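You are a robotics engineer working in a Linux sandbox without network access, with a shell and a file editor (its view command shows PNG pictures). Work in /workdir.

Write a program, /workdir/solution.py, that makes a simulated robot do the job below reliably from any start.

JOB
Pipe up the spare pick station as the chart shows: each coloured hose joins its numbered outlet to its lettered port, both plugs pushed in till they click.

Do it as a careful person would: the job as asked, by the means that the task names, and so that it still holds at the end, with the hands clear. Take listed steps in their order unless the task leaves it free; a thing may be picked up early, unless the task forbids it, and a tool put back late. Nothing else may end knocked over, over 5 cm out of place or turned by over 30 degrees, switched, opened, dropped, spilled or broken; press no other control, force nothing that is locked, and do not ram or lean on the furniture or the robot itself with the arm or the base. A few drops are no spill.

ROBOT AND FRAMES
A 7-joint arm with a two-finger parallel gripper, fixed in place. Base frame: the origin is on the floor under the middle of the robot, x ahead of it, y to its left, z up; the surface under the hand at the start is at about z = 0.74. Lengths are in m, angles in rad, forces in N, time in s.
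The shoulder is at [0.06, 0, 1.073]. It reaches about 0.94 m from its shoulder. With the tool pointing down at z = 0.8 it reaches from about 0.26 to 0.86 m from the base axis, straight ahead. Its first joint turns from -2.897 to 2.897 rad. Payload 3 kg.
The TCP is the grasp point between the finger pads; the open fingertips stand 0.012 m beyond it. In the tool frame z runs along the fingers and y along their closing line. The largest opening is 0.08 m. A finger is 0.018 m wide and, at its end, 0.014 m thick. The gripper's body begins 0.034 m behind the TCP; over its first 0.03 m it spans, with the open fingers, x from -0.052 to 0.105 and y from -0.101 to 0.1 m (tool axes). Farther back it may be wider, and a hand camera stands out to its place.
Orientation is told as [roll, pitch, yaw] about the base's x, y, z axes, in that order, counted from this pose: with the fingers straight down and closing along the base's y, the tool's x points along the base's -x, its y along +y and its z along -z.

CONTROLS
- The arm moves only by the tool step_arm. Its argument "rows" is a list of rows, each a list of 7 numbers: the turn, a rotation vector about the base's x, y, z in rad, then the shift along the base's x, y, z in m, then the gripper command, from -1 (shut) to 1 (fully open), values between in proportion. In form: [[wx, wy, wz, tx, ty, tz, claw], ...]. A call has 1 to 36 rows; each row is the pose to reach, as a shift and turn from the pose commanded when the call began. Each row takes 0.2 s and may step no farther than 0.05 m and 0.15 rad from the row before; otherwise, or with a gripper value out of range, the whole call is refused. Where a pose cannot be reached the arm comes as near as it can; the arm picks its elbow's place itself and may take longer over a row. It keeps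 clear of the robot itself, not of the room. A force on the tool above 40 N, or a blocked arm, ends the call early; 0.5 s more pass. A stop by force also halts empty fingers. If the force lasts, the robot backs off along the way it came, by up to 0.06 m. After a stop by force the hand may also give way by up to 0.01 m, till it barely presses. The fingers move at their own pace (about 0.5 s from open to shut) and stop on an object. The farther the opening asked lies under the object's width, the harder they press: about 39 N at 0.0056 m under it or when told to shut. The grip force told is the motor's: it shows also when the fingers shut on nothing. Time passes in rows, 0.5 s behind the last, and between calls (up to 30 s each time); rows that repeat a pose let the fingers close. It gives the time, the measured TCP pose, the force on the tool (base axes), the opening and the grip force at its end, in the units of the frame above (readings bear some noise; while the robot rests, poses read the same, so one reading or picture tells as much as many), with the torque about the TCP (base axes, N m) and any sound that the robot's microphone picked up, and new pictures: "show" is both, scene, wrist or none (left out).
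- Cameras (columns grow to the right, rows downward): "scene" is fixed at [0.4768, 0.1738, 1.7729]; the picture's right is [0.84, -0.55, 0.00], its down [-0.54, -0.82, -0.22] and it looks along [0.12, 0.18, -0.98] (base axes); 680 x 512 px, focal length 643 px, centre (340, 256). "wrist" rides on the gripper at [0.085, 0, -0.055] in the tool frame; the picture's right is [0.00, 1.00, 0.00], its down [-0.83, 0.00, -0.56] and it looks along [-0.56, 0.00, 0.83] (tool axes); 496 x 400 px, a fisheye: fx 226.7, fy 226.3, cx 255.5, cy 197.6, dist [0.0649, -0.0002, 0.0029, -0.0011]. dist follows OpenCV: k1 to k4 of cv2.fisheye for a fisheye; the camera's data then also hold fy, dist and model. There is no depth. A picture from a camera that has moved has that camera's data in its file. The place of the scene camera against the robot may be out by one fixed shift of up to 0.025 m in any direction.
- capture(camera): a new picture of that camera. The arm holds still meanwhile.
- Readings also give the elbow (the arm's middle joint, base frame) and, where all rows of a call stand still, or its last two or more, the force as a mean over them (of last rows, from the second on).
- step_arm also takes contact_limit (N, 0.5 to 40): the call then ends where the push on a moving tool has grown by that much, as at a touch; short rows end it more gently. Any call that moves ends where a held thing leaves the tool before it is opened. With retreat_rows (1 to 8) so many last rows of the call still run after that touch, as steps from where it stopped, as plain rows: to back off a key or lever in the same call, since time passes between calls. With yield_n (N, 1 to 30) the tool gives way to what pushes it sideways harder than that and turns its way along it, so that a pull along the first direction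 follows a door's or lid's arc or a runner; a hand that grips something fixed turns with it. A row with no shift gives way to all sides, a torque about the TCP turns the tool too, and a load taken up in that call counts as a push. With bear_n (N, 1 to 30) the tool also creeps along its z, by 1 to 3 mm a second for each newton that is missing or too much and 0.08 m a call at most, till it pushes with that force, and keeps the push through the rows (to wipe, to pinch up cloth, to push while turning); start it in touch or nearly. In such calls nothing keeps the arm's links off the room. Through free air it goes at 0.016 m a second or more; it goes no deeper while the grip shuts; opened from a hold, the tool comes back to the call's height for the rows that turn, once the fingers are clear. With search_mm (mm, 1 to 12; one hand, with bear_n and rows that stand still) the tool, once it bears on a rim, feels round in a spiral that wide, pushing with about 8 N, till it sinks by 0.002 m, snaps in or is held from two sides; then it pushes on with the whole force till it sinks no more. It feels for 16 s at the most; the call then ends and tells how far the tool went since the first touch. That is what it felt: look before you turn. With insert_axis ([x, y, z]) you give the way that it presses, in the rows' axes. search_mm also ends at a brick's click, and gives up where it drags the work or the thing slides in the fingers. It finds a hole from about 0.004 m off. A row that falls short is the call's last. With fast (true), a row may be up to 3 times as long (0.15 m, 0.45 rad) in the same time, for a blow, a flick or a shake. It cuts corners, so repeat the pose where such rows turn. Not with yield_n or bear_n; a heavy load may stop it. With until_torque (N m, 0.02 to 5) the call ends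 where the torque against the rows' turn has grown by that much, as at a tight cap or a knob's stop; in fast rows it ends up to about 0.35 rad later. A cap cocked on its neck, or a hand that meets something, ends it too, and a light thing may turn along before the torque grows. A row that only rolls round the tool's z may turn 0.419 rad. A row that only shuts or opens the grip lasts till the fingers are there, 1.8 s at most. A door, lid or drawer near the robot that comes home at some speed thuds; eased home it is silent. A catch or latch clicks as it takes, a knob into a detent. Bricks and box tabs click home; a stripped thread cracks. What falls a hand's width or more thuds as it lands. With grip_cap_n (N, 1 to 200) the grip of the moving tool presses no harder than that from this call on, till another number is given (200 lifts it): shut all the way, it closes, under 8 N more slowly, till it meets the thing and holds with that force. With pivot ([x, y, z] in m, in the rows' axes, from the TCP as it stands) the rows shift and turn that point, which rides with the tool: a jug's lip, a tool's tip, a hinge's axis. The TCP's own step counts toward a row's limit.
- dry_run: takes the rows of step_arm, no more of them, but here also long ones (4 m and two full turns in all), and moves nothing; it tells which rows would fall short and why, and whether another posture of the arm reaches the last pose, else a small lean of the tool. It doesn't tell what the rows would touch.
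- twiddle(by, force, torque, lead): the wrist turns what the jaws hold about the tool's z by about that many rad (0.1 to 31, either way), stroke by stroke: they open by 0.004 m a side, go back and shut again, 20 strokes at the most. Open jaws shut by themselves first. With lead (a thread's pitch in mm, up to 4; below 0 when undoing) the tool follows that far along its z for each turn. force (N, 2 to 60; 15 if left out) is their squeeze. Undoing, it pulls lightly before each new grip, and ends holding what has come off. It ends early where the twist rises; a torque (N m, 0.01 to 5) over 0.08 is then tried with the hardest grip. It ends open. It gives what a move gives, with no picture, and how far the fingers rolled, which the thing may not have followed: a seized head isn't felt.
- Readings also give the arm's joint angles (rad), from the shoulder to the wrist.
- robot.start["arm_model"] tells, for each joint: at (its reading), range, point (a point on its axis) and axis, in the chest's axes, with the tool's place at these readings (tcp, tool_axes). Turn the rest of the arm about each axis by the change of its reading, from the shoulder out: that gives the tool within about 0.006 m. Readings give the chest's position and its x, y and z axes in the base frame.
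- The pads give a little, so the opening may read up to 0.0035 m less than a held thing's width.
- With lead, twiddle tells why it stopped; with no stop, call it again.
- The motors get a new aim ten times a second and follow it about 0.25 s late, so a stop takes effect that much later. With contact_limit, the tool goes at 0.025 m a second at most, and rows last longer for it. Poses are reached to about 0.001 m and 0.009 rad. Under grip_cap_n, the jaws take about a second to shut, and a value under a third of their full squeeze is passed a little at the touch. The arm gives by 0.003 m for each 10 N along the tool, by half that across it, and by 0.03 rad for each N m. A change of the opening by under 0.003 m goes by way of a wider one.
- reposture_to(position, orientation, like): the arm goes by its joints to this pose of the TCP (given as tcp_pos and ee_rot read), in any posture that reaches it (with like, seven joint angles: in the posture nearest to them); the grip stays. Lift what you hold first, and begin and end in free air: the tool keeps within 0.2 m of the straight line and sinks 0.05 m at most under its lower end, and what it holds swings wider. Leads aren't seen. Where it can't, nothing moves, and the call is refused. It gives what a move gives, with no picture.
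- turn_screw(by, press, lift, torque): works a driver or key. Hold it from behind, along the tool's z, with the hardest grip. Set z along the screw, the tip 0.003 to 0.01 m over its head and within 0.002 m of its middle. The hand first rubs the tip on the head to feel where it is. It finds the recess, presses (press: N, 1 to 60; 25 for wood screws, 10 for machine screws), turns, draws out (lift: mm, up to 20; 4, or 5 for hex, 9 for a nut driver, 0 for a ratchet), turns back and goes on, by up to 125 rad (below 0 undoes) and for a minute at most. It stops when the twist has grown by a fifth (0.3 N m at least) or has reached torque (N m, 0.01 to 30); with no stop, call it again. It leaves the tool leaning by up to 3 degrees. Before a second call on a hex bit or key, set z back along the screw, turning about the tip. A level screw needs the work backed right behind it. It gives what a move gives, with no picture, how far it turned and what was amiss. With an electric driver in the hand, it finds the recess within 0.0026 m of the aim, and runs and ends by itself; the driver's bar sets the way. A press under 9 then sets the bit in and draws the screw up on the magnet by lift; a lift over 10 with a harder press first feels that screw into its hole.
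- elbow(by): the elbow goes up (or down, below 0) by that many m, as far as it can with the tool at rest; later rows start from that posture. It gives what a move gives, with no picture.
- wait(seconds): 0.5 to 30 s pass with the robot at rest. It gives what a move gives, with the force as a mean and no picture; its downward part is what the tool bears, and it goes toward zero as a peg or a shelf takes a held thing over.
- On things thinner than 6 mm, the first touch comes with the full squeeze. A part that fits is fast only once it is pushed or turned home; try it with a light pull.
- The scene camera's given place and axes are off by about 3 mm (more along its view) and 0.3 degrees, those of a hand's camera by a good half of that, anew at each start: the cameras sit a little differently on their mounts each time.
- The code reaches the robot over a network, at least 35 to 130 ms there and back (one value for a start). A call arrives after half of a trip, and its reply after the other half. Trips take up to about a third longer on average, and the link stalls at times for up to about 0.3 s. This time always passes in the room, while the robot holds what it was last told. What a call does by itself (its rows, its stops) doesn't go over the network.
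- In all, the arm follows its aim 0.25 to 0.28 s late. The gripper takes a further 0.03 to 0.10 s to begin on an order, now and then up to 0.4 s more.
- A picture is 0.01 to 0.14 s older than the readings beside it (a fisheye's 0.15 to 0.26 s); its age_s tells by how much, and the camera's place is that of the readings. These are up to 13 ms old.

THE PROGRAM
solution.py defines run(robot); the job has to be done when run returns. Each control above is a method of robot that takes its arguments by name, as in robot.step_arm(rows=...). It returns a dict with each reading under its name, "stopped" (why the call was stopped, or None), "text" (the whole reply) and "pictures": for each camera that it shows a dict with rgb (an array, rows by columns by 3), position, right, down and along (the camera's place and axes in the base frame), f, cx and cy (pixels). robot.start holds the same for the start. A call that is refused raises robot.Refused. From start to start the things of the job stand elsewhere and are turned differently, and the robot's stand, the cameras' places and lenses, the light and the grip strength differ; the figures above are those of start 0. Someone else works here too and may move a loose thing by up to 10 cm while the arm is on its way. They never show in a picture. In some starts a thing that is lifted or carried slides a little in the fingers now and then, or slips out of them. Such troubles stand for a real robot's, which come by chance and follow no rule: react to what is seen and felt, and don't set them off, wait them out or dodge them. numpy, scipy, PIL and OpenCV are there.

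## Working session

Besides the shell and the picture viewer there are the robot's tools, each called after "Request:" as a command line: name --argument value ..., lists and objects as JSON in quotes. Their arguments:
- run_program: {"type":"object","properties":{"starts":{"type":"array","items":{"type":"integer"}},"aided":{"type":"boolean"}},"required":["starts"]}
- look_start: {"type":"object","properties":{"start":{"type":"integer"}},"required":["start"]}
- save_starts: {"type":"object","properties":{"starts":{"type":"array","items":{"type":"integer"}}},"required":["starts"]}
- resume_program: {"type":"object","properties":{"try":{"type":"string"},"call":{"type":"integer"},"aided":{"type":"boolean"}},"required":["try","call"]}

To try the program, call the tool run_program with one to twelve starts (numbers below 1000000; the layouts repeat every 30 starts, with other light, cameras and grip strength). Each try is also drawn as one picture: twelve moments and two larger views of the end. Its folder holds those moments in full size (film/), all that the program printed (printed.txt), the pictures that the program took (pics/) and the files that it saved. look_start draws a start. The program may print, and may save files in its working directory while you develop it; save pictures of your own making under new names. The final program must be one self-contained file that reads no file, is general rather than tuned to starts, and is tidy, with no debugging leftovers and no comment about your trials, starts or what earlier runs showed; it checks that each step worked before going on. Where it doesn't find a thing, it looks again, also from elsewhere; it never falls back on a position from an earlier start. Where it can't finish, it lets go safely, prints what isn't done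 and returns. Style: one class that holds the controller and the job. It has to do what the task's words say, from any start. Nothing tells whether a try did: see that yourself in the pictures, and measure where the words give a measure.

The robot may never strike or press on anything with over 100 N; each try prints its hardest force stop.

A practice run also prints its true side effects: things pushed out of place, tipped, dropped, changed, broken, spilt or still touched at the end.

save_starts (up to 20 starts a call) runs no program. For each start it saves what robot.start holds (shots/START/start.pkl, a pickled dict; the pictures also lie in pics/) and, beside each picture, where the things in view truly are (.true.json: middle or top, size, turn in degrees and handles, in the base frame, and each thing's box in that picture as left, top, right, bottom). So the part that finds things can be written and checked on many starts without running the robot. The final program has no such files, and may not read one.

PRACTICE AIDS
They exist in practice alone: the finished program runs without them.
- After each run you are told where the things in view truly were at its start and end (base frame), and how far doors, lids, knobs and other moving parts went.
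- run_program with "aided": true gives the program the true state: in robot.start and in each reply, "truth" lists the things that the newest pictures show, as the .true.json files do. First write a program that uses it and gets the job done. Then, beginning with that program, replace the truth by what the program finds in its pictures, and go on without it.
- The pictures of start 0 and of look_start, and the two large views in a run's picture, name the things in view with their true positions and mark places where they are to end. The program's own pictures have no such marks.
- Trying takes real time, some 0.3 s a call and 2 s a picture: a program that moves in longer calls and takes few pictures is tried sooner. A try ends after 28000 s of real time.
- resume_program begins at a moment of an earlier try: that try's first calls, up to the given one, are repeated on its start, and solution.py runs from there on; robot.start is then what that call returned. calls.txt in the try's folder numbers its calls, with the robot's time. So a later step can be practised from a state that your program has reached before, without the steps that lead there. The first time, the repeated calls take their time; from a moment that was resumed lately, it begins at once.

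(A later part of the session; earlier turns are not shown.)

```bash
cd /workdir; sed -n 420,740p core.py
```

```text
                return np.concatenate([*map(np.ravel, errors), 0.3 * x[4:] / 0.003, [0.3 * x[2] / 0.001]])

            fit = least_squares(misfit, state, loss="cauchy", f_scale=0.4, x_scale=0.001)
            state = fit.x
            self.origin, self.frame = state[:3], turn([0, 0, state[3]])
        self.mount_error = state[4:]
        return int((np.linalg.norm(fit.fun[:-7].reshape(-1, 2), axis=1) < 0.8).sum())

    def find_station(self):
        views = [self.view_of(picture) for picture in self.now["pictures"].values()]
        _, x, y, yaw = max(map(self.spot_station, views))
        self.origin, self.frame = np.array([x, y, 0.0]), turn([0, 0, yaw])
        ahead = np.arctan2(y, x - 0.06)
        first = self.look_at(self.to_base([0, 0, 0.77]), 0.28, ahead, -0.3)
        _, x, y, yaw = self.spot_station(first)
        self.origin, self.frame = np.array([x, y, 0.0]), turn([0, 0, yaw])
        views = [first]
        for u, distance, twist, tilt in ((0.05, 0.21, -1.2, -0.2), (0, 0.18, 0.0, 0.1), (0, 0.18, 0.8, -0.3), (0, 0.21, 2.0, 0.0)):
            views.append(self.look_at(self.to_base([u, 0, 0.77]), distance, ahead + twist, tilt))
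        marks = self.fit_station(views)
        return marks, self.fit_chart([self.overlook(u, 0.11) for u in (-0.08, 0.08)])

    def fit_chart(self, views):
        """Finds the chart by the edge along its foot. Gives the share of that edge that was seen."""
        cell = 0.002
        xs, ys = np.arange(-0.5, 0.5, cell), np.arange(0.17, 0.40, cell)
        step = np.float32(np.repeat([-1, 1], 5) / 5)[:, None]
        best = (-1.0, None)
        for angle in np.radians(np.arange(-24, 25.0)):
            axes = self.frame @ turn(angle * UP)
            points = grid(self.to_base(TABLE_Z * UP), axes[:, 0], axes[:, 1], xs, ys)
            edges = [cv2.filter2D(np.log(sample(view, points).mean(2) + 8), -1, step)
                     * (cv2.erode(sample(view, points, self.free_sight(view)), np.ones((11, 3))) > 0.99) for view in views]
            edge = np.tanh(np.max(edges, axis=0) / 0.25)
            score = cv2.blur(edge, (int(CHART_WIDTH / cell), 1), borderType=cv2.BORDER_CONSTANT)
            cell_at = np.unravel_index(score.argmax(), score.shape)
            best = max(best, (score.max(), (points[cell_at], axes)), key=lambda entry: entry[0])
        self.chart = best[1]
        return best[0]

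    # ------------------------------------------------------------------- plugs

    def free_sight(self, view):
        """A mask of a wrist picture that leaves out the fingers and, once it is found, the chart."""
        place, axes = view["tool"]
        mask = np.ones(view["rgb"].shape[:2], np.float32)
        mask[int(project(view, place + axes @ FINGER_CORNER)[1]) - 5:] = 0
        if self.chart is not None:
            rim = shell([(-0.5, 0), (0.5, 0), (0.5, 1), (-0.5, 1)], 0, 0, 0.1)
            rim = rim[:len(rim) // 2] @ [[CHART_WIDTH + 0.01, 0, 0], [0, 0, 0], np.array([0, CHART_SLOPE, 1]) * (CHART_TOP - TABLE_Z)]
            cv2.fillPoly(mask, [np.int32(project(view, self.chart[0] + rim @ self.chart[1].T))], 0)
        return mask

    def table_map(self, view, colour, height):
        """Where a colour is seen on a level plane."""
        points = grid(self.to_base([0, 0, height]), self.frame[:, 0], self.frame[:, 1], MAP_US, MAP_VS)
        return np.float32(paint(sample(view, points), colour, MAP_CELL) * sample(view, points, self.free_sight(view)))

    def spot_plugs(self, view, colour):
        """Plugs of a colour that seem to lie on the table: (score, middle, axis toward the nose), best first."""
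        cover = self.table_map(view, colour, LYING_Z)
        blobs = cv2.GaussianBlur(cover, (0, 0), 4) - cv2.GaussianBlur(cover, (0, 0), 12)
        rows, columns = np.nonzero(ON_TABLE & (blobs > 0.18) & (blobs == cv2.dilate(blobs, np.ones((13, 13)))))
        angles = np.radians(np.arange(0, 360, 6.0))
        along, across = np.meshgrid(np.arange(-32, 26.0), np.arange(-13, 14.0), indexing="ij")
        cos, sin = np.cos(angles)[:, None, None], np.sin(angles)[:, None, None]
        dx, dy = (np.float32(d.reshape(len(angles), -1)) for d in (along * cos - across * sin, along * sin + across * cos))
        side = abs(across)
        body, flanks = (abs(along) <= 8) & (side <= 4), (abs(along) <= 10) & (side >= 9)
        nose, shoulders = (along >= 14) & (side <= 6), (along <= -13) & (side >= 7)
        found = []
        for row, column in zip(rows, columns):
            seen = cv2.remap(cover, dx + np.float32(column), dy + np.float32(row), cv2.INTER_LINEAR)
            seen = seen.reshape(-1, *along.shape)
            hose = seen[:, :12, 9:18].max(2).mean(1)
            score = (0.7 * seen[:, body].mean(1) + 0.5 * np.minimum(hose, 0.6) - seen[:, flanks].mean(1)
                     - 0.7 * seen[:, nose].mean(1) - 0.5 * seen[:, shoulders].mean(1))
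            k = score.argmax()
            middle = self.to_base([MAP_US[column], MAP_VS[row], LYING_Z])
            found.append((float(score[k]), middle, self.frame @ heading(angles[k])))
        return sorted((plug for plug in found if plug[0] > 0.4), key=lambda plug: -plug[0])

    @staticmethod
    def draw_plug(eye, plane, metal, middle, axis):
        """A plug as seen from eye on a square patch (centre, axes, cell, half): its body is 1, its ends are metal."""
        centre, axes, cell, half = plane
        fine = 3
        canvas = np.zeros((fine * (2 * half + 1),) * 2, np.float32)
        side = unit(np.cross(axis, axes[2]))
        angles = np.linspace(0, 2 * np.pi, 16, endpoint=False)[:, None]
        ring = np.cos(angles) * side + np.sin(angles) * np.cross(axis, side)
        level = (eye - middle) @ axis
        shades = {NOSE: metal, BODY: 1.0, COLLAR: metal, STUB: 1.0 if metal else 0.0}
        for part in sorted(shades, key=lambda part: -max(part[0] - level, level - part[1])):
            rays = (np.vstack([middle + end * axis + part[2] * ring for end in part[:2]]) - eye) @ axes.T
            spots = rays[:, :2] / rays[:, 2:] * np.linalg.norm(centre - eye) / cell
            corners = np.rint(((spots + half) * fine + (fine - 1) / 2) * 16).astype(np.int32)
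            cv2.fillConvexPoly(canvas, cv2.convexHull(corners), shades[part], cv2.LINE_8, 4)
        return cv2.resize(canvas, (2 * half + 1,) * 2, interpolation=cv2.INTER_AREA)

    def fit_plug(self, views, colour, middle, axis, keep_height=False):
        """Fits a plug's pose to its outline in the views: middle, axis and the worst view's likeness (1 is good)."""
        cell, half = 0.0005, 56
        steps = np.arange(-half, half + 1) * cell
        black = colour == "black"
        metal = METAL if black else 0.0
        patches = []
        for view in views:
            ray = unit(middle - view["position"])
            right = unit(np.cross(view["axes"][1], ray))
            axes = np.array([right, np.cross(ray, right), ray])
            patch = sample(view, grid(middle, axes[0], axes[1], steps, steps))
            cover = np.float32(-np.log(patch.mean(2) + 8) if black else paint(patch, colour, cell))
            patches.append((view["position"], (middle, axes, cell, half), cover))
        side = unit(np.cross(UP, axis))
        top = np.cross(axis, side)

        def pose(x):
            x = x * ([1, 1, 0, 1, 0] if keep_height else 1)
            return middle + x[:3] * 0.001, unit(axis + 0.05 * (x[3] * side + x[4] * top))

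        def soft(image, width):
            """Blurs a patch; for a black plug it also takes out what is as smooth as a shadow."""
            image = cv2.GaussianBlur(image, (0, 0), width)
            return image - cv2.GaussianBlur(image, (0, 0), HIGH) if black else image

        def compare(x, soften, masks):
            return [(soft(self.draw_plug(eye, plane, metal, *pose(x)), np.hypot(soften, 1.2))[mask], soft(cover, soften)[mask])
                    for (eye, plane, cover), mask in zip(patches, masks)]

        def misfit(x, soften, masks):
            errors = [drawn * (drawn @ seen) / (drawn @ drawn + 1e-6) - seen for drawn, seen in compare(x, soften, masks)]
            return np.concatenate([*errors, 0.1 * x[2:]])

        x = np.zeros(5)
        for soften, rim in ((4.0, 27), (1.0, 13)):
            masks = [cv2.dilate(self.draw_plug(eye, plane, float(black), *pose(x)), np.ones((rim, rim))) > 0.5
                     for eye, plane, _ in patches]
            for _ in range(6):
                slopes = np.array([(misfit(x + d, soften, masks) - misfit(x - d, soften, masks)) / 0.8
                                   for d in 0.4 * np.eye(5)])
                change = -np.linalg.solve(slopes @ slopes.T + 0.01 * np.eye(5), slopes @ misfit(x, soften, masks))
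                x = x + np.clip(change, -3, 3)
                if abs(change).max() < 0.08:
                    break
        likeness = min(np.corrcoef(drawn, seen)[0, 1] if min(drawn.std(), seen.std()) > 0.02 else 0.0
                       for drawn, seen in compare(x, 1.0, masks))
        return *pose(x), float(likeness) / (0.75 if black else 1.0)

    # -------------------------------------------------------------- finding

    def outward(self, degrees):
        """The level direction at this angle in the station's frame: 0 is to the right, 90 toward the chart."""
        return self.frame @ heading(np.radians(degrees))

    def pointing(self, degrees, tilt):
        """Tool axes with the camera toward this direction of the station; a tilt above 0 lowers the camera."""
        return self.frame @ tool_axes(np.radians(degrees + 180), tilt)

    def overlook(self, u, v):
        """A picture from above of the table round a place."""
        axes = self.pointing(0 if u > 0 else 180, -0.45)
        place = self.to_base([u, v, TABLE_Z]) - axes @ (CAMERA_ALONG * 0.32 + CAMERA_AT)
        self.opening = AJAR
        self.straighten()
        self.follow(self.over(place, axes), rest=1)
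        return self.look()

    def survey(self, colour, u, v):
        """Looks at the table round a place, and notes where hoses of other colours lie."""
        view = self.overlook(u, v)
        hoses = {name: np.uint8(self.table_map(view, name, TABLE_Z + 0.003) > (0.4 if name in TINTS else 0.6)) for name in CHART}
        hoses["black"] &= 1 - cv2.dilate(sum(hoses[name] for name in TINTS).clip(0, 1), np.ones((11, 11)))
        taken = sum((hoses[name] for name in CHART if name != colour and CHART[name][1] not in self.seated), 0 * hoses[colour])
        fresh = (abs(MAP_US - u - 0.05 * np.sign(u)) < 0.16) & (abs(MAP_VS - v) < 0.25)[:, None]
        self.clutter[fresh] = (ON_TABLE & (taken > 0))[fresh]
        plugs = cv2.morphologyEx(self.clutter, cv2.MORPH_OPEN, cv2.getStructuringElement(cv2.MORPH_ELLIPSE, (9, 9)))
        self.room_maps = [np.minimum(cv2.distanceTransform(1 - things, cv2.DIST_L2, 3) * MAP_CELL, 1)
                          for things in (self.clutter, plugs)]
        return view

    def room(self, points):
        """How near points on the table come to the hoses of other colours, and how near to their plugs."""
        columns, rows = np.rint((self.to_station(points)[:, :2] - [MAP_US[0], MAP_VS[0]]) / MAP_CELL).astype(int).T
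        cells = np.clip(rows, 0, len(MAP_VS) - 1), np.clip(columns, 0, len(MAP_US) - 1)
        return [room_map[cells].min(initial=1.0) for room_map in self.room_maps]

    def loose_plugs(self, colour, side):
        """Yields the loose plugs of a colour as (middle, axis), looking from one place after the other."""
        tried = []
        for u, v in SURVEYS:
            view = self.survey(colour, u * side, v)
            plugs = []
            for _, middle, axis in self.spot_plugs(view, colour)[:6]:
                middle, axis, likeness = self.fit_plug([view], colour, middle, axis, keep_height=True)
                if likeness > 0.72 and all(np.linalg.norm(middle - other) > 0.015 for other in tried):
                    plugs.append((middle, axis))
            self.debug("plugs", colour, u * side, v, [(self.to_station(m)[:2], (a @ self.frame)[:2]) for m, a in plugs])
            for plug in sorted(plugs, key=lambda plug: (min(self.awkwardness(*plug), 1), self.to_station(plug[0])[1])):
                plug = self.measure(colour, *plug)
                if plug is not None:
                    tried.append(plug[0])
                    yield plug

    def awkwardness(self, middle, axis, slant=SLANTS[0]):
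        """How hard it is to take a plug that lies so at a slant: 0 is easy, and from 1 on it is not to be tried."""
        place, axes = self.grasp_pose(self.flattened(middle), axis, slant)
        outward = axes[:, 2] @ heading(bearing(place))
        from_hoses, from_plugs = self.finger_room(place, axes)
        return max(np.interp(self.clearance(place, axes, AJAR), [-0.1, 0.003, 0.012], [10, 1, 0]),
                   np.interp(outward, [0.41, 0.57, 1.0], [0, 1, 3]),
                   np.interp(yaw_margin(place, axes), [0, 0.3, 0.5], [2, 1, 0]),
                   np.interp(from_hoses, [0, 0.001, 0.012], [1.5, 0.8, 0]),
                   np.interp(from_plugs, [0, 0.005, 0.02], [2, 1, 0]))

    def finger_room(self, place, axes):
        """How far the tips of the fingers, standing ajar, are from other hoses and from their plugs."""
        tips = [(x, side * (AJAR / 2 + y), 0.012) for x in (-0.008, 0, 0.008) for y in (-0.003, 0.002, 0.007, 0.012)
                for side in (-1, 1)]
        tips = place + np.array(tips) @ axes.T
        return self.room(tips[tips[:, 2] < TABLE_Z + 0.005])[0], self.room(tips[tips[:, 2] < TABLE_Z + 0.013])[1]

    def rank_spots(self, spots):
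        """Sorts spots (middle, axis, cost) by how well a plug that lies there can be picked up for plugging."""
        def cost(spot):
            middle, axis, extra = spot
            u, v, _ = self.to_station(middle + 0.02 * axis)
            from_hoses, from_plugs = self.room(middle + np.outer([-0.018, -0.006, 0.006, 0.018], axis))
            crowded = max(0.02 - from_hoses, 0) / 0.02 + max(0.05 - from_plugs, 0) / 0.02
            awkward = sum(self.awkwardness(middle, turn(spring * UP) @ axis) for spring in (-0.2, 0, 0.2))
            used = sum(np.linalg.norm(middle - other) < 0.02 for other in self.used_spots)
            return extra + awkward + crowded + used + max(-0.12 - v, -0.345 - u, u - 0.40, 0) / 0.015

        return [spot[:2] for spot in sorted(spots, key=cost)]

    def trail_spots(self, socket, wish):
        """Places for the free plug of a hose that hangs from a socket, about in the direction wish."""
        foot = np.r_[self.to_base(SOCKETS[socket])[:2], LYING_Z]
        return self.rank_spots([(foot + TRAIL * self.outward(wish + off), self.outward(wish + off), abs(off) / 60)
                                for off in range(-20, 21, 4)])

    def lane_spots(self, middle, axis):
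        """Places beside the station for a plug of a loose hose, with the nose to the front."""
        side = np.sign(self.to_station(middle)[0])
        spots = [(self.to_base([side * u, v, LYING_Z]), self.outward(nose)) for u in np.arange(0.23, 0.37, 0.015)
                 for v in (-0.10, -0.07, -0.04, 0.0) for nose in (235, 255, 270, 285, 305)]
        return self.rank_spots([(place, nose, np.linalg.norm(place - middle) / 0.2 + 1 - nose @ axis
                                 + (1 - nose @ self.outward(270))) for place, nose in spots])

    # --------------------------------------------------------------- picking

    @staticmethod
    def grasp_pose(middle, axis, slant, flip=False):
        """The tool's pose on a lying plug, with the fingers sloping down by slant the way its nose points."""
        ahead = unit(axis * [1, 1, 0])
        z = np.cos(slant) * ahead - np.sin(slant) * UP
        x = (np.sin(slant) * ahead + np.cos(slant) * UP) * (-1 if flip else 1)
        place = middle - GRIP * np.cos(slant) / np.cos(SLANTS[0]) * axis
        place[2] = max(place[2] - 0.005, TABLE_Z + 0.0004) + FINGER_CORNER @ abs(np.array([x[2], 0, z[2]]))
        return place, np.column_stack([x, np.cross(z, x), z])

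    def flattened(self, middle):
        """Where a plug's middle is when it is pressed flat on the table or the station's plate."""
        left, right, front, back, top = PLATE
        u, v, _ = self.to_station(middle)
        return np.r_[middle[:2], BODY[2] + (top if left < u < right and front < v < back else TABLE_Z)]

    def close_views(self, point, axis):
        """Two pictures from close by, to the left and to the right of something that lies along axis."""
        axes = upright(point, tool_axes(np.arctan2(axis[1], axis[0]) + np.pi, 0), CRUISE_Z)[1] @ turn([0, 0.26, 0])
        ahead = unit(axes[:, 0] * [1, 1, 0])
        self.opening = AJAR
        views = []
        for sideways in (0.055, -0.055):
            stand = np.r_[point[:2], max(point[2] + 0.08, 0.845)] - 0.01 * ahead + sideways * axes[:, 1]
            if abs(self.to_station(stand)[:2] / [0.17, 0.10]).max() < 1:
                stand[2] = max(stand[2], 0.89)
            stands = [stand + back * (0.5 * UP - self.outward(90)) for back in np.arange(0, 0.2, 0.02)]
            stand = next((stand for stand in stands if self.clearance(stand, axes, AJAR) > 0.008), stands[-1])
            self.follow(self.over(stand, axes, near=0.16), rest=1)
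            views.append(self.look())
        return views

    def measure(self, colour, middle, axis):
        """Looks at a plug from close by. Gives its pose, or None if it is not there."""
        views = self.close_views(middle, axis)
        flat = self.fit_plug(views, colour, middle, axis, keep_height=True)
        free = self.fit_plug(views, colour, flat[0], flat[1])
        self.debug("measure", colour, flat, free)
        lifted = (free[0][2] > LYING_Z + 0.0025 or abs(free[1][2]) > 0.16) and free[2] > flat[2]
        middle, axis, likeness = free if lifted else flat
        middle[2] = max(middle[2], TABLE_Z + NOSE[2] - 0.02 * axis[2])
        return (middle, axis) if likeness > 0.75 else None

    def hose_holds(self, colour, middle, axis):
        """Follows the hose behind a plug in two views, and gives places to take it by: (point, axis, offset)."""
        views = self.close_views(middle - 0.085 * unit(axis * [1, 1, 0]), axis)
        covers = [np.float32(paint(view["rgb"], colour, 0.0007)) for view in views]
        bends = 0.06 * np.array(list(itertools.product(range(-7, 8), repeat=2)))
        point, way = middle + COLLAR[0] * axis, axis
        holds = []
        for offset in COLLAR[0] - np.arange(0.01, 0.135, 0.01):
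            side = unit(np.cross(UP, way))
            ways = unit(way + bends @ [side, np.cross(way, side)])
            points = point - ways[:, None] * np.linspace(0.003, 0.018, 6)[:, None]
            points[..., 2] = np.maximum(points[..., 2], TABLE_Z + STUB[2])
            seen = np.min([sample(view, points, cover) for view, cover in zip(views, covers)], axis=0).mean(1)
            k = np.argmax(seen - 0.1 * np.linalg.norm(bends, axis=1))
            if seen[k] < 0.2:
                break
            way = unit(point - points[k, -1])
            point = point - 0.01 * way
            holds.append((point - 0.002 * UP, way, offset))
        self.debug("hose", [self.to_station(hold[0]) for hold in holds[1::3]])
        return holds

    def gauge(self, colour):
        """How far the held plug has slid along its axis, by the ends of its coloured body; None if it isn't seen."""
        view = self.look()
        middle, axis = self.position + self.axes @ self.held[0], self.axes @ self.held[1]
        cell = 0.00025
```

```bash
cd /workdir; sed -n 740,1060p core.py; cat dev.py solution.py; cat rep.sh brief.sh
```

```text
        cell = 0.00025
        lengths = np.arange(-0.030, 0.030, cell)
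        facing = unit(view["position"] - middle)
        strip = sample(view, grid(middle + 0.005 * facing, self.axes[:, 1], axis, np.arange(-8, 9) * 0.0004, lengths))
        if colour == "black":
            cover = -np.log(strip.mean((1, 2)) + 8)
        else:
            cover = paint(strip, colour, cell).mean(1)
        ends = np.repeat([-1, 1, 0, 1, -1], [16, 16, 48, 16, 16]) / 32
        score = np.correlate(cover, ends)
        k = score.argmax()
        shift = lengths[k] + (len(ends) - 1) / 2 * cell
        self.debug("gauge", colour, shift, score[k])
        return shift if score[k] > 0.15 else None

    def holds(self):
        return PLUG_WIDTHS[0] < self.now["gripper_width"] < PLUG_WIDTHS[1]

    def failures(self, place, axes):
        """How often a grasp much like this one has failed."""
        return sum(np.linalg.norm(place - other) < 0.015 and np.linalg.norm(axes - other_axes) < 0.3
                   for other, other_axes in self.failed_grasps)

    def grab(self, place, axes, least=PLUG_WIDTHS[0]):
        """Shuts the fingers at the given pose of the tool. Tells whether they hold something of the right width."""
        self.opening = AJAR
        if (self.follow(self.over(place + 0.04 * UP, axes, near=0.16))
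                and self.follow([(place + 0.005 * UP, axes), (place, axes)], step=0.012, rest=1)
                and self.position[2] < place[2] + 0.004):
            self.set_opening(0.0)
            if least < self.now["gripper_width"] < PLUG_WIDTHS[1]:
                return True
        self.failed_grasps.append((place, axes))
        return False

    def pick(self, colour, middle, axis, slant):
        """Takes a plug at a slant and presses it flat, so that it sits true; grips anew if it is too far in or out."""
        ahead = unit(axis * [1, 1, 0])
        place, axes = self.grasp_pose(middle, axis, slant)
        lying = self.flattened(middle)
        flat_z = self.grasp_pose(lying, ahead, slant)[0][2]
        gripped = self.grab(place, axes)
        for _ in range(3):
            if not (gripped and self.go(np.r_[place[:2], flat_z - 0.0018], axes, step=0.004, rest=2)):
                break
            self.held = (self.axes.T @ (lying - self.position) * [1, 0, 1], unit(self.axes.T @ ahead * [1, 0, 1]))
            self.debug("flat", self.position[2] - flat_z, self.force)
            if not self.regauge(colour):
                break
            if abs(self.grip_error()) < 0.0025:
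                return True
            lying = self.flattened(self.position + self.axes @ self.held[0])
            place = place + self.grip_error() * ahead
            self.set_opening(AJAR, rows=2)
            gripped = self.clearance(place, axes, AJAR) > 0.001 and self.go(place, axes, step=0.005, rest=1)
            if gripped:
                self.set_opening(0.0)
        self.let_go(0.05 * UP)
        return False

    def grip_error(self):
        """How much farther than is best the held plug stands out of the fingers."""
        return self.held[0] @ self.held[1] - GRIP

    def regauge(self, colour):
        shift = self.gauge(colour) if self.holds() else None
        if shift is None:
            return False
        self.held = (self.held[0] + shift * self.held[1], self.held[1])
        return True

    def let_go(self, retreat):
        self.set_opening(AJAR, rows=2)
        self.held = None
        self.go(self.aim[0] + retreat, step=0.02)

    def shift_route(self, start, end, nose, loose):
        """Waypoints that move a plug; a loose hose that has to turn far is lifted clear and laid out anew."""
        swing = abs(yaw_and_tilt(*start)[0] - yaw_and_tilt(*end)[0])
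        low = [(end[0] + 0.05 * UP, end[1]), (end[0] + 0.01 * UP, end[1])]
        if swing < (1.0 if loose else 2.0):
            return [(start[0] + 0.05 * UP, start[1]), *low]
        if loose:
            above = end[0] - 0.17 * nose
            return [(start[0] + 0.05 * UP, start[1]), upright(*start, 1.02), upright(above, end[1], 1.02),
                    upright(above, end[1], 0.97), *low]
        return None

    def shift_plug(self, holds, goals, loose):
        """Moves a plug that the hand cannot take at a slant to the first of the goals that it can get to."""
        def grasp(point, axis, slant, flip, skew):
            return self.grasp_pose(point, turn(skew * UP) @ axis, slant, flip)

        def cost(hold, way):
            pose = grasp(*hold[:2], *way)
            gap = min(self.clearance(*pose, AJAR), self.finger_room(*pose)[1] - 0.001)
            if gap < 0.001 or yaw_margin(*pose) < 0.3:
                return np.inf
            return (abs(way[0] - np.pi / 2) + abs(way[2]) + 15 * abs(hold[2]) + self.failures(*pose)
                    - 100 * min(gap, 0.008) - min(yaw_margin(*pose), 1))

        ways = itertools.product(np.radians([90, 75, 105, 60, 120]), (False, True), (0, -0.25, 0.25))
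        options = sorted(((cost(hold, way), hold, way) for way in ways for hold in holds), key=lambda option: option[0])
        for _, (point, axis, offset), way in (option for option in options[:30] if option[0] < np.inf):
            start = grasp(point, axis, *way)
            by_hose = offset < COLLAR[0]
            start = start[0] + 0.003 * UP * (self.finger_room(*start)[0] < 0.001 and not by_hose), start[1]
            for middle, nose in goals[:12]:
                place, axes = grasp(middle + offset * nose, nose, *way)
                end = np.r_[place[:2], max(start[0][2], place[2]) + 0.002], axes
                route = self.shift_route(start, end, nose, loose)
                if route and self.clearance(*end, AJAR) > 0.003 and yaw_margin(*end) > 0.3:
                    break
            else:
                continue
            if self.reaches(self.over(start[0] + 0.04 * UP, start[1], near=0.16) + [start] + route):
                self.debug("shift", self.to_station(middle)[:2], (nose @ self.frame)[:2], np.degrees(way[0]), way[1:], offset, len(route), self.clearance(*start, AJAR), self.awkwardness(middle, nose))
                if self.grab(*start, least=0.0 if by_hose else PLUG_WIDTHS[0]) and self.follow(route, step=0.025):
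                    self.go(end[0], step=0.01)
                self.let_go(0.08 * UP)
                self.used_spots.append(middle)
                return True
        return False

    # -------------------------------------------------------------- plugging

    def plug_pose(self, socket, lean, held, height):
        """The tool's pose, leaning toward lean, that has a held plug upright with its tip this high over a socket."""
        middle, axis = held
        axes = self.pointing(lean, np.arctan2(axis[0], axis[2]))
        return self.to_base(SOCKETS[socket]) + height * UP - axes @ (middle + NOSE[1] * axis), axes

    def leans(self, socket, held):
        """The directions in which the hand has room to lean at a socket, the best first."""
        wish = LEANS[socket]
        for lean in sorted(range(wish - 50, wish + 51, 5), key=lambda lean: abs(lean - wish)):
            pose = self.plug_pose(socket, lean, held, -0.012)
            if self.clearance(*pose, AJAR) > 0.002 and yaw_margin(*pose) > 0.3:
                yield lean

    def laying_route(self, socket, lean, trail, share):
        """Waypoints that lift a hose clear, touch its free plug down in the direction trail and draw it to a socket.

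        The hanging hose falls the way that the held plug's tail is tipped; share (0 to 1) tips it toward trail.
        """
        place, axes = self.aim
        stage, lean_axes = self.plug_pose(socket, lean, self.held, 0.04)
        plumb = upright(stage, lean_axes, CRUISE_Z)[1]

        def tipped(angle, part):
            return turn(part * turn_between(plumb, turn(angle * np.cross(UP, trail)) @ lean_axes)) @ plumb

        hanging = tipped(0.6, share)
        above = np.r_[(stage + TOUCHDOWN * trail + HANG * unit(hanging @ self.held[1] * [1, 1, 0]))[:2], CRUISE_Z]
        above = above if share else upright(above, hanging, CRUISE_Z)[0]
        hanging = turn(min(2.85 + YAW_MIDDLE + bearing(above) - yaw_and_tilt(stage, hanging)[0], 0) * UP) @ hanging
        crossing = self.to_station(place)[0] * self.to_station(above)[0] < 0
        height = 1.19 if crossing and self.seated else 1.08 if crossing else 1.01
        return [(place + 0.05 * UP, axes), upright(place, axes, height), upright(above, hanging, height), (above, hanging),
                (stage + 0.06 * trail + 0.025 * UP, tipped(0.35, max(share, 0.5))), (stage, lean_axes)]

    def tethered_route(self, socket, lean):
        """Waypoints that take a hose's second plug over the other hoses to a socket."""
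        place, axes = self.aim
        stage, lean_axes = self.plug_pose(socket, lean, self.held, 0.045)
        inward = unit((self.origin - place) * [1, 1, 0])
        swung = sidelong(stage, lean_axes)
        return [(place + 0.03 * UP, axes), upright(place + 0.09 * inward, axes, 0.94),
                upright(stage + 0.02 * self.outward(lean), swung, 0.955), (np.r_[stage[:2], 0.93], swung),
                (np.r_[stage[:2], 0.905], lean_axes), (stage, lean_axes)]

    def depth(self, socket):
        return SOCKETS[socket][2] - self.to_station(self.position + self.axes @ (self.held[0] + NOSE[1] * self.held[1]))[2]

    def press(self, socket, place, axes):
        """Pushes the held plug down from a pose over a socket, easing off side loads. Gives "in", "rim" or "off"."""
        if not self.go(place + 0.003 * UP, axes, step=0.015, rest=2):
            return "off"
        idle = self.force
        self.clicked = False
        for reach in (0.003, 0.0055, 0.008, 0.011, 0.0145, 0.0175, 0.020):
            self.send([(place - reach * UP, axes)] * 3)
            push = self.force - idle
            self.debug("press", reach, self.depth(socket), push @ self.frame, self.now.get("heard"))
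            if self.clicked or self.now["stopped"] or push[2] > 26:
                break
            if push[2] > 5 and self.depth(socket) < 0.0025:
                return "rim"
            if push[2] < 3.5 and self.depth(socket) > 0.0085:
                return "off"
            place[:2] += 0.00015 * push[:2]
        return "in" if self.stays(idle) else "off"

    def stays(self, idle):
        """Tries the held plug with a light pull."""
        seat = self.position
        ease = np.r_[self.aim[0][:2], seat[2]], self.aim[1]
        for lift in (0.0015, 0.0028, 0.004, 0.005):
            self.send([(ease[0] + lift * UP, ease[1])] * 3)
            pull = (idle - self.force)[2]
            self.debug("pull", pull, self.position[2] - seat[2], self.now.get("heard"))
            if self.position[2] - seat[2] > 0.0025:
                break
            if pull > 3:
                self.send([ease] * 2)
                return True
        return False

    def shove(self, socket):
        """Takes a plug that stands in a socket by its collar and pushes on its shoulder. Tells whether it is home."""
        axes = self.aim[1]
        mouth = self.to_base(SOCKETS[socket]) - axes @ FINGER_CORNER
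        place = mouth + 0.0285 * UP
        self.set_opening(AJAR, rows=2)
        self.follow([(np.r_[self.aim[0][:2], place[2]], axes), (place, axes)], step=0.01, rest=1)
        self.set_opening(0.0)
        idle = self.force
        for reach in np.arange(0.005, 0.023, 0.0025):
            self.send([(place - reach * UP, axes)] * 3)
            self.debug("shove", reach, (self.position - mouth)[2], (self.force - idle) @ self.frame, self.now["gripper_width"])
            if self.clicked or self.now["stopped"] or (self.force - idle)[2] > 27:
                break
        home = self.clicked or ((self.force - idle)[2] > 22 and (self.position - mouth)[2] < 0.0205)
        self.send([(np.r_[self.aim[0][:2], self.position[2]], axes)] * 2)
        return home

    def insert(self, colour, socket, lean):
        """Feels for a socket's hole with light touches and pushes the held plug in. Tells whether it found the hole."""
        if not self.regauge(colour) or abs(self.grip_error()) > 0.006:
            return False
        place, axes = self.plug_pose(socket, lean, self.held, 0.0)
        for along, across in PROBES:
            outcome = self.press(socket, place + along * self.outward(lean) + across * self.outward(lean + 90), axes)
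            self.debug("insert", socket, along, across, outcome)
            if outcome == "in":
                return True
            self.go(np.r_[self.aim[0][:2], place[2] + 0.004], step=0.01)
            if outcome == "off":
                break
        return False

    def withdraw(self):
        """Lets go of a plug that stands in a socket and rises clear of the hoses."""
        self.let_go(-0.035 * self.axes[:, 2])
        place, axes = np.r_[self.aim[0][:2], 0.97], self.aim[1]
        swung = sidelong(place, axes)
        rise = [(place - 0.10 * UP, axes)] if np.allclose(swung, axes) else [(place - 0.04 * UP, axes), (place, swung)]
        self.follow([*rise, upright(place, swung, CRUISE_Z)])

    def put_down(self, spots):
        """Lays the held plug on the first spot that the hand can get to, and lets go."""
        here = self.aim
        for spot in spots if self.holds() else []:
            place, axes = self.grasp_pose(*spot, SLANTS[0])
            inward = unit((self.origin - place) * [1, 1, 0])
            route = [(np.r_[here[0][:2], 0.93], here[1]), upright(*here, 0.955),
                     upright(place + 0.09 * inward, axes, 0.94), (place + 0.03 * UP, axes), (place + 0.008 * UP, axes)]
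            if self.reaches(route):
                self.follow(route, step=0.03)
                break
        self.let_go(0.05 * UP)

    def deliver(self, colour, socket, trail):
        """Carries the held plug to a socket and pushes it home; trail is the way to lay a loose hose's other end."""
        for lean, share in itertools.product(self.leans(socket, self.held), (0,) if trail is None else (1, 0.5, 0)):
            route = self.tethered_route(socket, lean) if trail is None else self.laying_route(socket, lean, trail, share)
            if self.reaches(route + [self.plug_pose(socket, lean, self.held, -0.012)]):
                break
        else:
            self.let_go(0.05 * UP)
            return
        self.debug("lean", lean, share)
        if self.carry(colour, route) and self.insert(colour, socket, lean):
            if self.clicked or self.shove(socket) or self.shove(socket):
                self.seated[socket] = colour
            self.withdraw()
        else:
            first = CHART[colour][0]
            self.put_down(self.trail_spots(first, TRAILS[first] + 30 * (trail is not None)))

    def advance(self, colour, socket):
        """Does the next thing that brings a loose plug nearer to a socket. Tells whether there was any."""
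        first = CHART[colour][0]
        loose = socket == first
        for middle, axis in self.loose_plugs(colour, np.sign(np.cos(np.radians(TRAILS[first])))):
            trails = self.trail_spots(first, TRAILS[first])
            for slant in SLANTS[:1] if loose else SLANTS:
                start = self.grasp_pose(middle, axis, slant)
                awkward = self.awkwardness(middle, axis, slant) + 0.4 * self.failures(*start)
                self.debug("gap", self.clearance(*start, AJAR), awkward)
                if awkward < 1 and self.reaches(self.over(start[0] + 0.04 * UP, start[1], near=0.16) + [start]):
                    if self.pick(colour, middle, axis, slant):
                        self.deliver(colour, socket, trails[0][1] if loose else None)
                    else:
                        self.failed_grasps.append(start)
                    return True
            goals = self.lane_spots(middle, axis) if loose else trails
            if (self.shift_plug([(middle + offset * axis, axis, offset) for offset in (0, -0.007, 0.007)], goals, loose)
                    or self.shift_plug(self.hose_holds(colour, middle, axis), goals, loose)):
                return True
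        return False

    def plug_in(self, colour, socket):
        self.failed_grasps, self.used_spots = [], []
        for _ in range(ATTEMPTS):
            if socket in self.seated or not self.advance(colour, socket):
                break
        return socket in self.seated

    def carry(self, colour, route):
        return self.follow(route, step=0.03, rest=1)

    def debug(self, *values):
        pass
import sys,pickle,time,numpy as np,traceback
np.set_printoptions(precision=3,suppress=True,linewidth=220)
import core
from core import *
def fmt(x):
    if isinstance(x,(float,np.floating)): return '%.4f'%x
    if isinstance(x,(list,tuple)): return '('+' '.join(map(fmt,x))+')'
    return str(x)
class Dev(PipeUp):
    def __init__(s,robot):
        s.log=[]; s.f=open('dev.txt','w'); s.g=open('calls_dev.txt','w'); s.tag=''; s.T=[]; s.keys=set(robot.start)|{'mean force','truth'}; super().__init__(robot)
    def note(s,*a): print('%6.1f'%s.now['time_s'],*map(fmt,a),file=s.f,flush=True)
    def debug(s,*a):
        if a[0]=='measure':
            out=[]
            for m,ax,lk in a[2:]:
                t=s.near(a[1],m)
                e=None if t is None else ((m+0.0025*ax-t['centre'])@np.c_[unit(ax*[1,1,0]),np.cross(UP,unit(ax*[1,1,0])),UP]*1000).round(1)
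                out+=['| err',e,'yaw %.1f'%((np.degrees(np.arctan2(ax[1],ax[0]))-t['yaw'])%180-90) if t else '','z %.4f pitch %.1f lk %.2f'%(m[2],np.degrees(np.arcsin(ax[2])),lk)]
            s.note('measure',a[1],*out); return
        if a[0]=='press':
            s.pr=getattr(s,'pr',[])+['%.0f/%.1f%s%s'%(a[1]*1000,a[2]*1000,a[3].round().astype(int),a[4] or '')]; return
        if getattr(s,'pr',None): pr=s.pr; s.pr=[]; s.note('press',*pr)
        if a[0]=='gauge':
            m=s.position+s.axes@s.held[0]; t=s.near(a[1],m)
            if t:
                ax=s.axes@s.held[1]; e=(t['centre']-m-0.0025*ax)@np.c_[ax,s.axes[:,1],np.cross(ax,s.axes[:,1])]*1000
                a=(*a,'true shift',e.round(1),'w',s.now['gripper_width'],'tilt',t.get('tilt'))
        s.note(*a)
    def near(s,col,m):
        T=[t for t in s.T if t['name']==col+' hose plug']
        return min(T,key=lambda t:np.linalg.norm(t['centre']-m)) if T else None
    def send(s,poses,**o):
        r=super().send(poses,**o); n=s.now
        err=np.linalg.norm(s.position-poses[-1][0]); ang=np.linalg.norm(turn_between(poses[-1][1],s.axes))
        print('%6.1f'%n['time_s'],len(poses),s.to_station(s.position) if s.origin is not None else '','F',n.get('mean force',n['ft_force']),'w',n['gripper_width'],'q',np.round(n['joint angles'],2),o,file=s.g,flush=True)
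        if n['stopped']: s.note('   STOP',n['stopped'][:110])
        elif not r or ang>0.03: s.note('   SHORT',err,ang,np.round(n['joint angles'],2),''); print(n['text'],file=s.g)
        if 'heard' in n: s.note('   HEARD',n['heard'])
        return r
    def reaches(s,w):
        r=s.robot.dry_run(rows=s.rows(s.path(w,0.3,0.6)[:36]))
        if 'would fall short' in r: s.note('   dry',len(s.path(w,0.3,0.6)),r['would fall short'][:110])
        return 'would fall short' not in r
    def look(s,camera='wrist',tag=None):
        r=s.robot.capture(camera=camera); s.T=r.get('truth') or []
        v=s.view_of(r['pictures'][camera])
        s.log.append({**v,'rgb':v['rgb'].clip(0,255).astype(np.uint8),'cam':camera,'tag':'%s %.0f'%(tag or sys._getframe(1).f_code.co_name,s.now['time_s']),'t':s.now['time_s'],'truth':s.T,'held':s.held,'origin':s.origin,'frame':s.frame,'seated':dict(s.seated)}); return v
    def st(s,t=''):
        o=s.now; s.note(t,o['tcp_pos'],'err',(s.position-s.aim[0])*1000,turn_between(s.aim[1],s.axes).round(3),'F',o.get('mean force',o['ft_force']),'w',o['gripper_width'],o['grasp_force'],'q',np.round(o['joint angles'],2))
    def save(s): pickle.dump(s.log,open('log.pkl','wb'))
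    def carry(s,colour,route):
        P=[]
        parts=[route[:4],route[4:5],route[5:]] if colour not in s.seated.values() and s.film else [route]
        for part in parts:
            r=super().carry(colour,part)
            if not s.film: return r
            s.look('scene','carry')
            P+=[[s.to_station(t['centre']).round(3) for t in s.T if t['name']==colour+' hose plug' and np.linalg.norm(t['centre']-s.position)>0.03]]
            if not r: break
        s.note('  carry',r,*P)
        return r
    film=False
import sys; sys.path.insert(0,'/workdir')
from dev import *
def run(robot):
    a=Dev(robot)
    try: job(a,robot)
    except Exception: a.note(traceback.format_exc()[-400:])
    finally: a.save()
def job(a,robot):
    a.film=False
    a.note(a.find_station(),a.origin,a.mount_error)
    for s in LEANS:
        col=next(c for c in CHART if s in CHART[c])
        a.note('=====',col,s)
        if not a.plug_in(col,s): break
    a.note('seated',''.join(a.seated))
    a.look('scene')
#!/bin/bash
# rep.sh RUN [width] [from-pattern]
for d in /workdir/runs/$1*; do echo "== $d"; grep -v "it sank and\|HEARD snap" $d/dev.txt | sed 's/(1 is at the shoulder)//; s/; another posture.*//; s/  */ /g; s/\([0-9]\.[0-9][0-9][0-9]\)[0-9]/\1/g; s/| err.*| err/err/; s/ 0\./ ./g; s/\[0\./[./g; s/-0\./-./g' | awk -v p="${3:-.}" '$0~p{f=1} f' | cut -c1-${2:-150}; done
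#!/bin/bash
./rep.sh $1 ${2:-140} "${3:-.}" | grep -v "^ *[0-9.]* \(pull\|flat\|lean\|gauge\|insert\|shove\)\|()$\|press.*snap$" | grep -v "measure.*lk \(.9\|1\.\)" | sed 's/^ *\([0-9]*\)\.[0-9]* /\1 /' | awk '$2=="dry"{n++;next} {if(n)printf "(dry x%d) ",n; n=0; print}' | head -${4:-70}
```

```bash
cd /workdir; ls runs | tail -8; for d in runs/029*; do echo == $d; awk '/===== red A/{f=1} /===== blue B/{f=0} f' $d/dev.txt | sed 's/  */ /g; s/\([0-9]\.[0-9][0-9][0-9]\)[0-9]/\1/g' | cut -c1-190 | head -24; done
```

```text
028_start0
028_start21
028_start26
028_start8
029_start0
029_start21
029_start26
029_start8
== runs/029_start0
 195.4 ===== red A
 206.7 plugs red -0.240 0.030 (([-0.241 0.083] [-0.811 0.586]))
 212.7 measure red | err [ 1.2 0.2 -1.7] yaw -11.3 z 0.746 pitch 0.0 lk 0.94 | err [ 0.7 0.4 -0.6] yaw -12.6 z 0.748 pitch -18.0 lk 0.98
 212.7 gap 0.010 0.768
 221.3 flat 0.005 [-3.69 0.7 17. ]
 221.3 gauge red -0.011 0.581 true shift [-11.9 0.7 0.2] w 0.008 tilt 89
 228.0 flat -0.000 [-7.36 5.7 21.67]
 228.0 gauge red -0.014 0.651 true shift [-15.2 0. 0.2] w 0.010 tilt 90
 241.3 plugs red -0.240 0.030 (([-0.228 0.062] [-0.734 0.679]))
 247.4 measure red | err [ 1.1 -0.3 -0.7] yaw -11.6 z 0.746 pitch 0.0 lk 0.97 | err [ 0.6 -0.2 -0.3] yaw -13.0 z 0.747 pitch -12.3 lk 0.98
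 247.4 gap 0.001 1.242
 247.4 gap 0.007 1.040
 247.4 shift [-0.212 0.17 ] [-0.819 0.574] 90.000 (True 0) 0 3 0.033 0.328
 276.9 plugs red -0.240 0.030 (([-0.209 0.167] [-0.571 0.821]))
 284.2 measure red | err [ 1.1 0.5 -0.7] yaw -2.3 z 0.746 pitch 0.0 lk 0.96 | err [0.7 0.8 0.4] yaw -4.7 z 0.748 pitch -12.1 lk 0.97
 284.2 gap 0.003 1.758
 284.2 gap 0.012 1.759
 284.2 shift [-0.25 0.061] [-0.999 0.052] 90.000 (True 0) 0 3 0.037 0.733
 314.2 plugs red -0.240 0.030 (([-0.247 0.059] [-0.912 0.41 ]))
 319.5 measure red | err [ 1.9 -0.1 -1.7] yaw -8.5 z 0.746 pitch 0.0 lk 0.95 | err [ 1.4 -0. -1. ] yaw -9.6 z 0.747 pitch -18.1 lk 0.98
 319.5 gap 0.009 0.510
 337.0 plugs red -0.240 0.030 (([-0.242 0.058] [-0.853 0.522]))
 343.1 measure red | err [ 1.6 -0.2 -1.7] yaw -9.0 z 0.746 pitch 0.0 lk 0.93 | err [1.5 0.1 0.2] yaw -10.1 z 0.748 pitch -15.3 lk 0.98
 343.1 gap 0.007 1.422
== runs/029_start21
 180.3 ===== red A
 190.2 plugs red -0.240 0.030 (([-0.226 0.132] [-0.716 0.698]))
 194.8 measure red | err [ 2.5 -0.7 -3. ] yaw -14.2 z 0.746 pitch 0.0 lk 0.88 | err [ 2. 0. -0.] yaw -14.2 z 0.749 pitch -22.3 lk 0.98
 194.8 gap 0.009 1.467
 194.8 gap 0.017 1.469
 194.8 shift [-0.212 0.17 ] [-0.819 0.574] 90.000 (True 0) 0 3 0.044 0.384
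 220.5 plugs red -0.240 0.030 (([-0.212 0.17 ] [-0.638 0.77 ]))
 227.3 measure red | err [ 2.1 -0.5 -2. ] yaw -6.7 z 0.746 pitch 0.0 lk 0.93 | err [ 1.5 -0.1 -0.5] yaw -9.2 z 0.748 pitch -18.8 lk 0.97
 227.3 gap 0.006 1.726
 227.3 gap 0.014 1.727
 227.3 shift [-0.227 0.145] [-0.891 0.454] 90.000 (True 0) 0 3 0.045 1.210
 253.9 plugs red -0.240 0.030 (([-0.232 0.146] [-0.814 0.581]))
 260.6 measure red | err [ 2. -0.3 -5. ] yaw -9.0 z 0.746 pitch 0.0 lk 0.86 | err [ 1.8 0.3 -1.5] yaw -8.8 z 0.750 pitch -23.0 lk 0.97
 260.6 gap 0.009 1.500
 260.6 gap 0.017 1.500
 260.6 shift [-0.212 0.17 ] [-0.819 0.574] 90.000 (True 0) 0 3 0.050 0.384
 286.1 plugs red -0.240 0.030 (([-0.211 0.169] [-0.635 0.773]))
 292.9 measure red | err [ 2.2 -0.3 -2. ] yaw -7.4 z 0.746 pitch 0.0 lk 0.95 | err [ 1.4 -0.1 -1. ] yaw -9.6 z 0.747 pitch -19.6 lk 0.98
 292.9 gap 0.006 1.748
 292.9 gap 0.015 1.750
 292.9 shift [-0.25 0.061] [-0.999 0.052] 90.000 (True 0) 0 3 0.047 0.703
 323.9 plugs red -0.240 0.030 (([-0.252 0.056] [-0.905 0.425]))
 329.9 measure red | err [ 1.3 0.2 -5. ] yaw -22.6 z 0.746 pitch 0.0 lk 0.81 | err [ 1.3 0.7 -0.3] yaw -22.7 z 0.751 pitch -26.9 lk 0.98
 329.9 gap 0.015 0.084
== runs/029_start26
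 170.3 ===== red A
 180.2 plugs red -0.240 0.030 (([-0.254 0.029] [-0.953 0.303]))
 185.6 measure red | err [ 0.7 -0.8 -6.3] yaw -13.3 z 0.746 pitch 0.0 lk 0.60 | err [0.8 0.2 0.3] yaw -18.5 z 0.754 pitch -32.4 lk 0.97
 185.6 gap 0.017 0.078
 200.0 plugs red -0.240 0.030 (([-0.247 0.023] [-0.915 0.403]))
 205.2 measure red | err [ 1.1 0.2 -1.3] yaw -13.9 z 0.746 pitch 0.0 lk 0.92 | err [1.2 0.5 1. ] yaw -13.9 z 0.749 pitch -14.7 lk 0.98
 205.2 gap 0.008 1.447
 205.2 gap 0.015 0.800
 212.6 flat 0.004 [-0.88 0.15 13.39]
 212.6 gauge red -0.006 0.626 true shift [-7. -0.1 0.2] w 0.010 tilt 90
 218.9 flat -0.001 [-4.01 -2.56 20.2 ]
 218.9 gauge red -0.007 0.682 true shift [-6.9 0.3 0.2] w 0.010 tilt 90
 224.7 flat -0.001 [-4.36 -2.97 20.61]
 224.7 gauge red -0.005 0.727 true shift [-5.3 -0.3 0.2] w 0.010 tilt 91
 236.7 plugs red -0.240 0.030 (([-0.236 0.014] [-0.881 0.473]))
 241.8 measure red | err [ 1. -0.1 -0.3] yaw -21.0 z 0.746 pitch 0.0 lk 0.97 | err [ 0.6 -0. 0.1] yaw -21.2 z 0.747 pitch -12.8 lk 0.98
 241.8 gap -0.001 1.793
 241.8 gap 0.005 1.200
 241.8 shift [-0.212 0.17 ] [-0.819 0.574] 90.000 (True 0) 0 3 0.015 0.586
 269.6 plugs red -0.240 0.030 (([-0.212 0.17 ] [-0.636 0.771]))
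 278.0 measure red | err [ 1.2 -0.1 -0.3] yaw -4.0 z 0.746 pitch 0.0 lk 0.96 | err [0.5 0.1 0.2] yaw -6.0 z 0.747 pitch -15.4 lk 0.98
 278.0 gap 0.004 1.795
 278.0 gap 0.012 1.797
 278.0 shift [-0.25 0.046] [-1. -0.017] 90.000 (True 0) 0 3 0.018 0.724
== runs/029_start8
 212.0 ===== red A
 222.5 plugs red -0.240 0.030 (([-0.228 0.099] [-0.831 0.556]))
 228.6 measure red | err [ 1.3 -0.2 -6. ] yaw -25.5 z 0.746 pitch 0.0 lk 0.81 | err [ 1.1 0.5 -0.8] yaw -26.4 z 0.752 pitch -30.6 lk 0.97
 228.6 gap 0.011 0.845
 245.7 plugs red -0.240 0.030 (([-0.224 0.089] [-0.744 0.668]))
 251.6 measure red | err [ 2.1 -0.4 -2. ] yaw -23.3 z 0.746 pitch 0.0 lk 0.93 | err [ 1.8 -0.2 -0.6] yaw -24.2 z 0.748 pitch -16.2 lk 0.97
 251.6 gap 0.005 1.829
 251.6 gap 0.013 1.552
 251.6 shift [-0.25 0.061] [-0.999 0.052] 90.000 (True 0) 0 3 0.035 0.704
 283.0 plugs red -0.240 0.030 (([-0.244 0.059] [-0.926 0.378]))
 287.4 measure red | err [ 1.2 -0. -2. ] yaw -17.5 z 0.746 pitch 0.0 lk 0.94 | err [ 0.9 0. -1. ] yaw -17.9 z 0.747 pitch -18.0 lk 0.98
 287.4 gap 0.006 0.815
 293.8 flat 0.005 [-2. -0.86 26.55]
 293.8 gauge red -0.007 0.575 true shift [-8.6 0.2 0.2] w 0.009 tilt 90
 300.5 flat -0.001 [-4.83 9.52 35.61]
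 300.5 gauge red -0.002 0.767 true shift [-4.3 -0. -0.8] w 0.010 tilt 95
 305.2 STOP stopped in row 1: the force on the tool passed its limit at 43 N (the readings are from after the stop); the c
 306.6 flat 0.000 [-4.61 5.59 7.26]
 306.6 gauge red -0.007 0.758 true shift [-8.9 -0.3 -0.8] w 0.010 tilt 94
 322.8 plugs red -0.240 0.030 (([-0.223 0.046] [-0.815 0.579]))
 327.9 measure red | err [ 2.1 1.1 -0. ] yaw -4.1 z 0.746 pitch 0.0 lk 0.96 | err [ 1.4 0.9 -1.7] yaw -4.3 z 0.744 pitch -8.1 lk 0.97
 327.9 gap 0.000 1.211
 327.9 gap 0.008 0.380
 335.6 flat -0.000 [-0.95 0.16 3.07]
```

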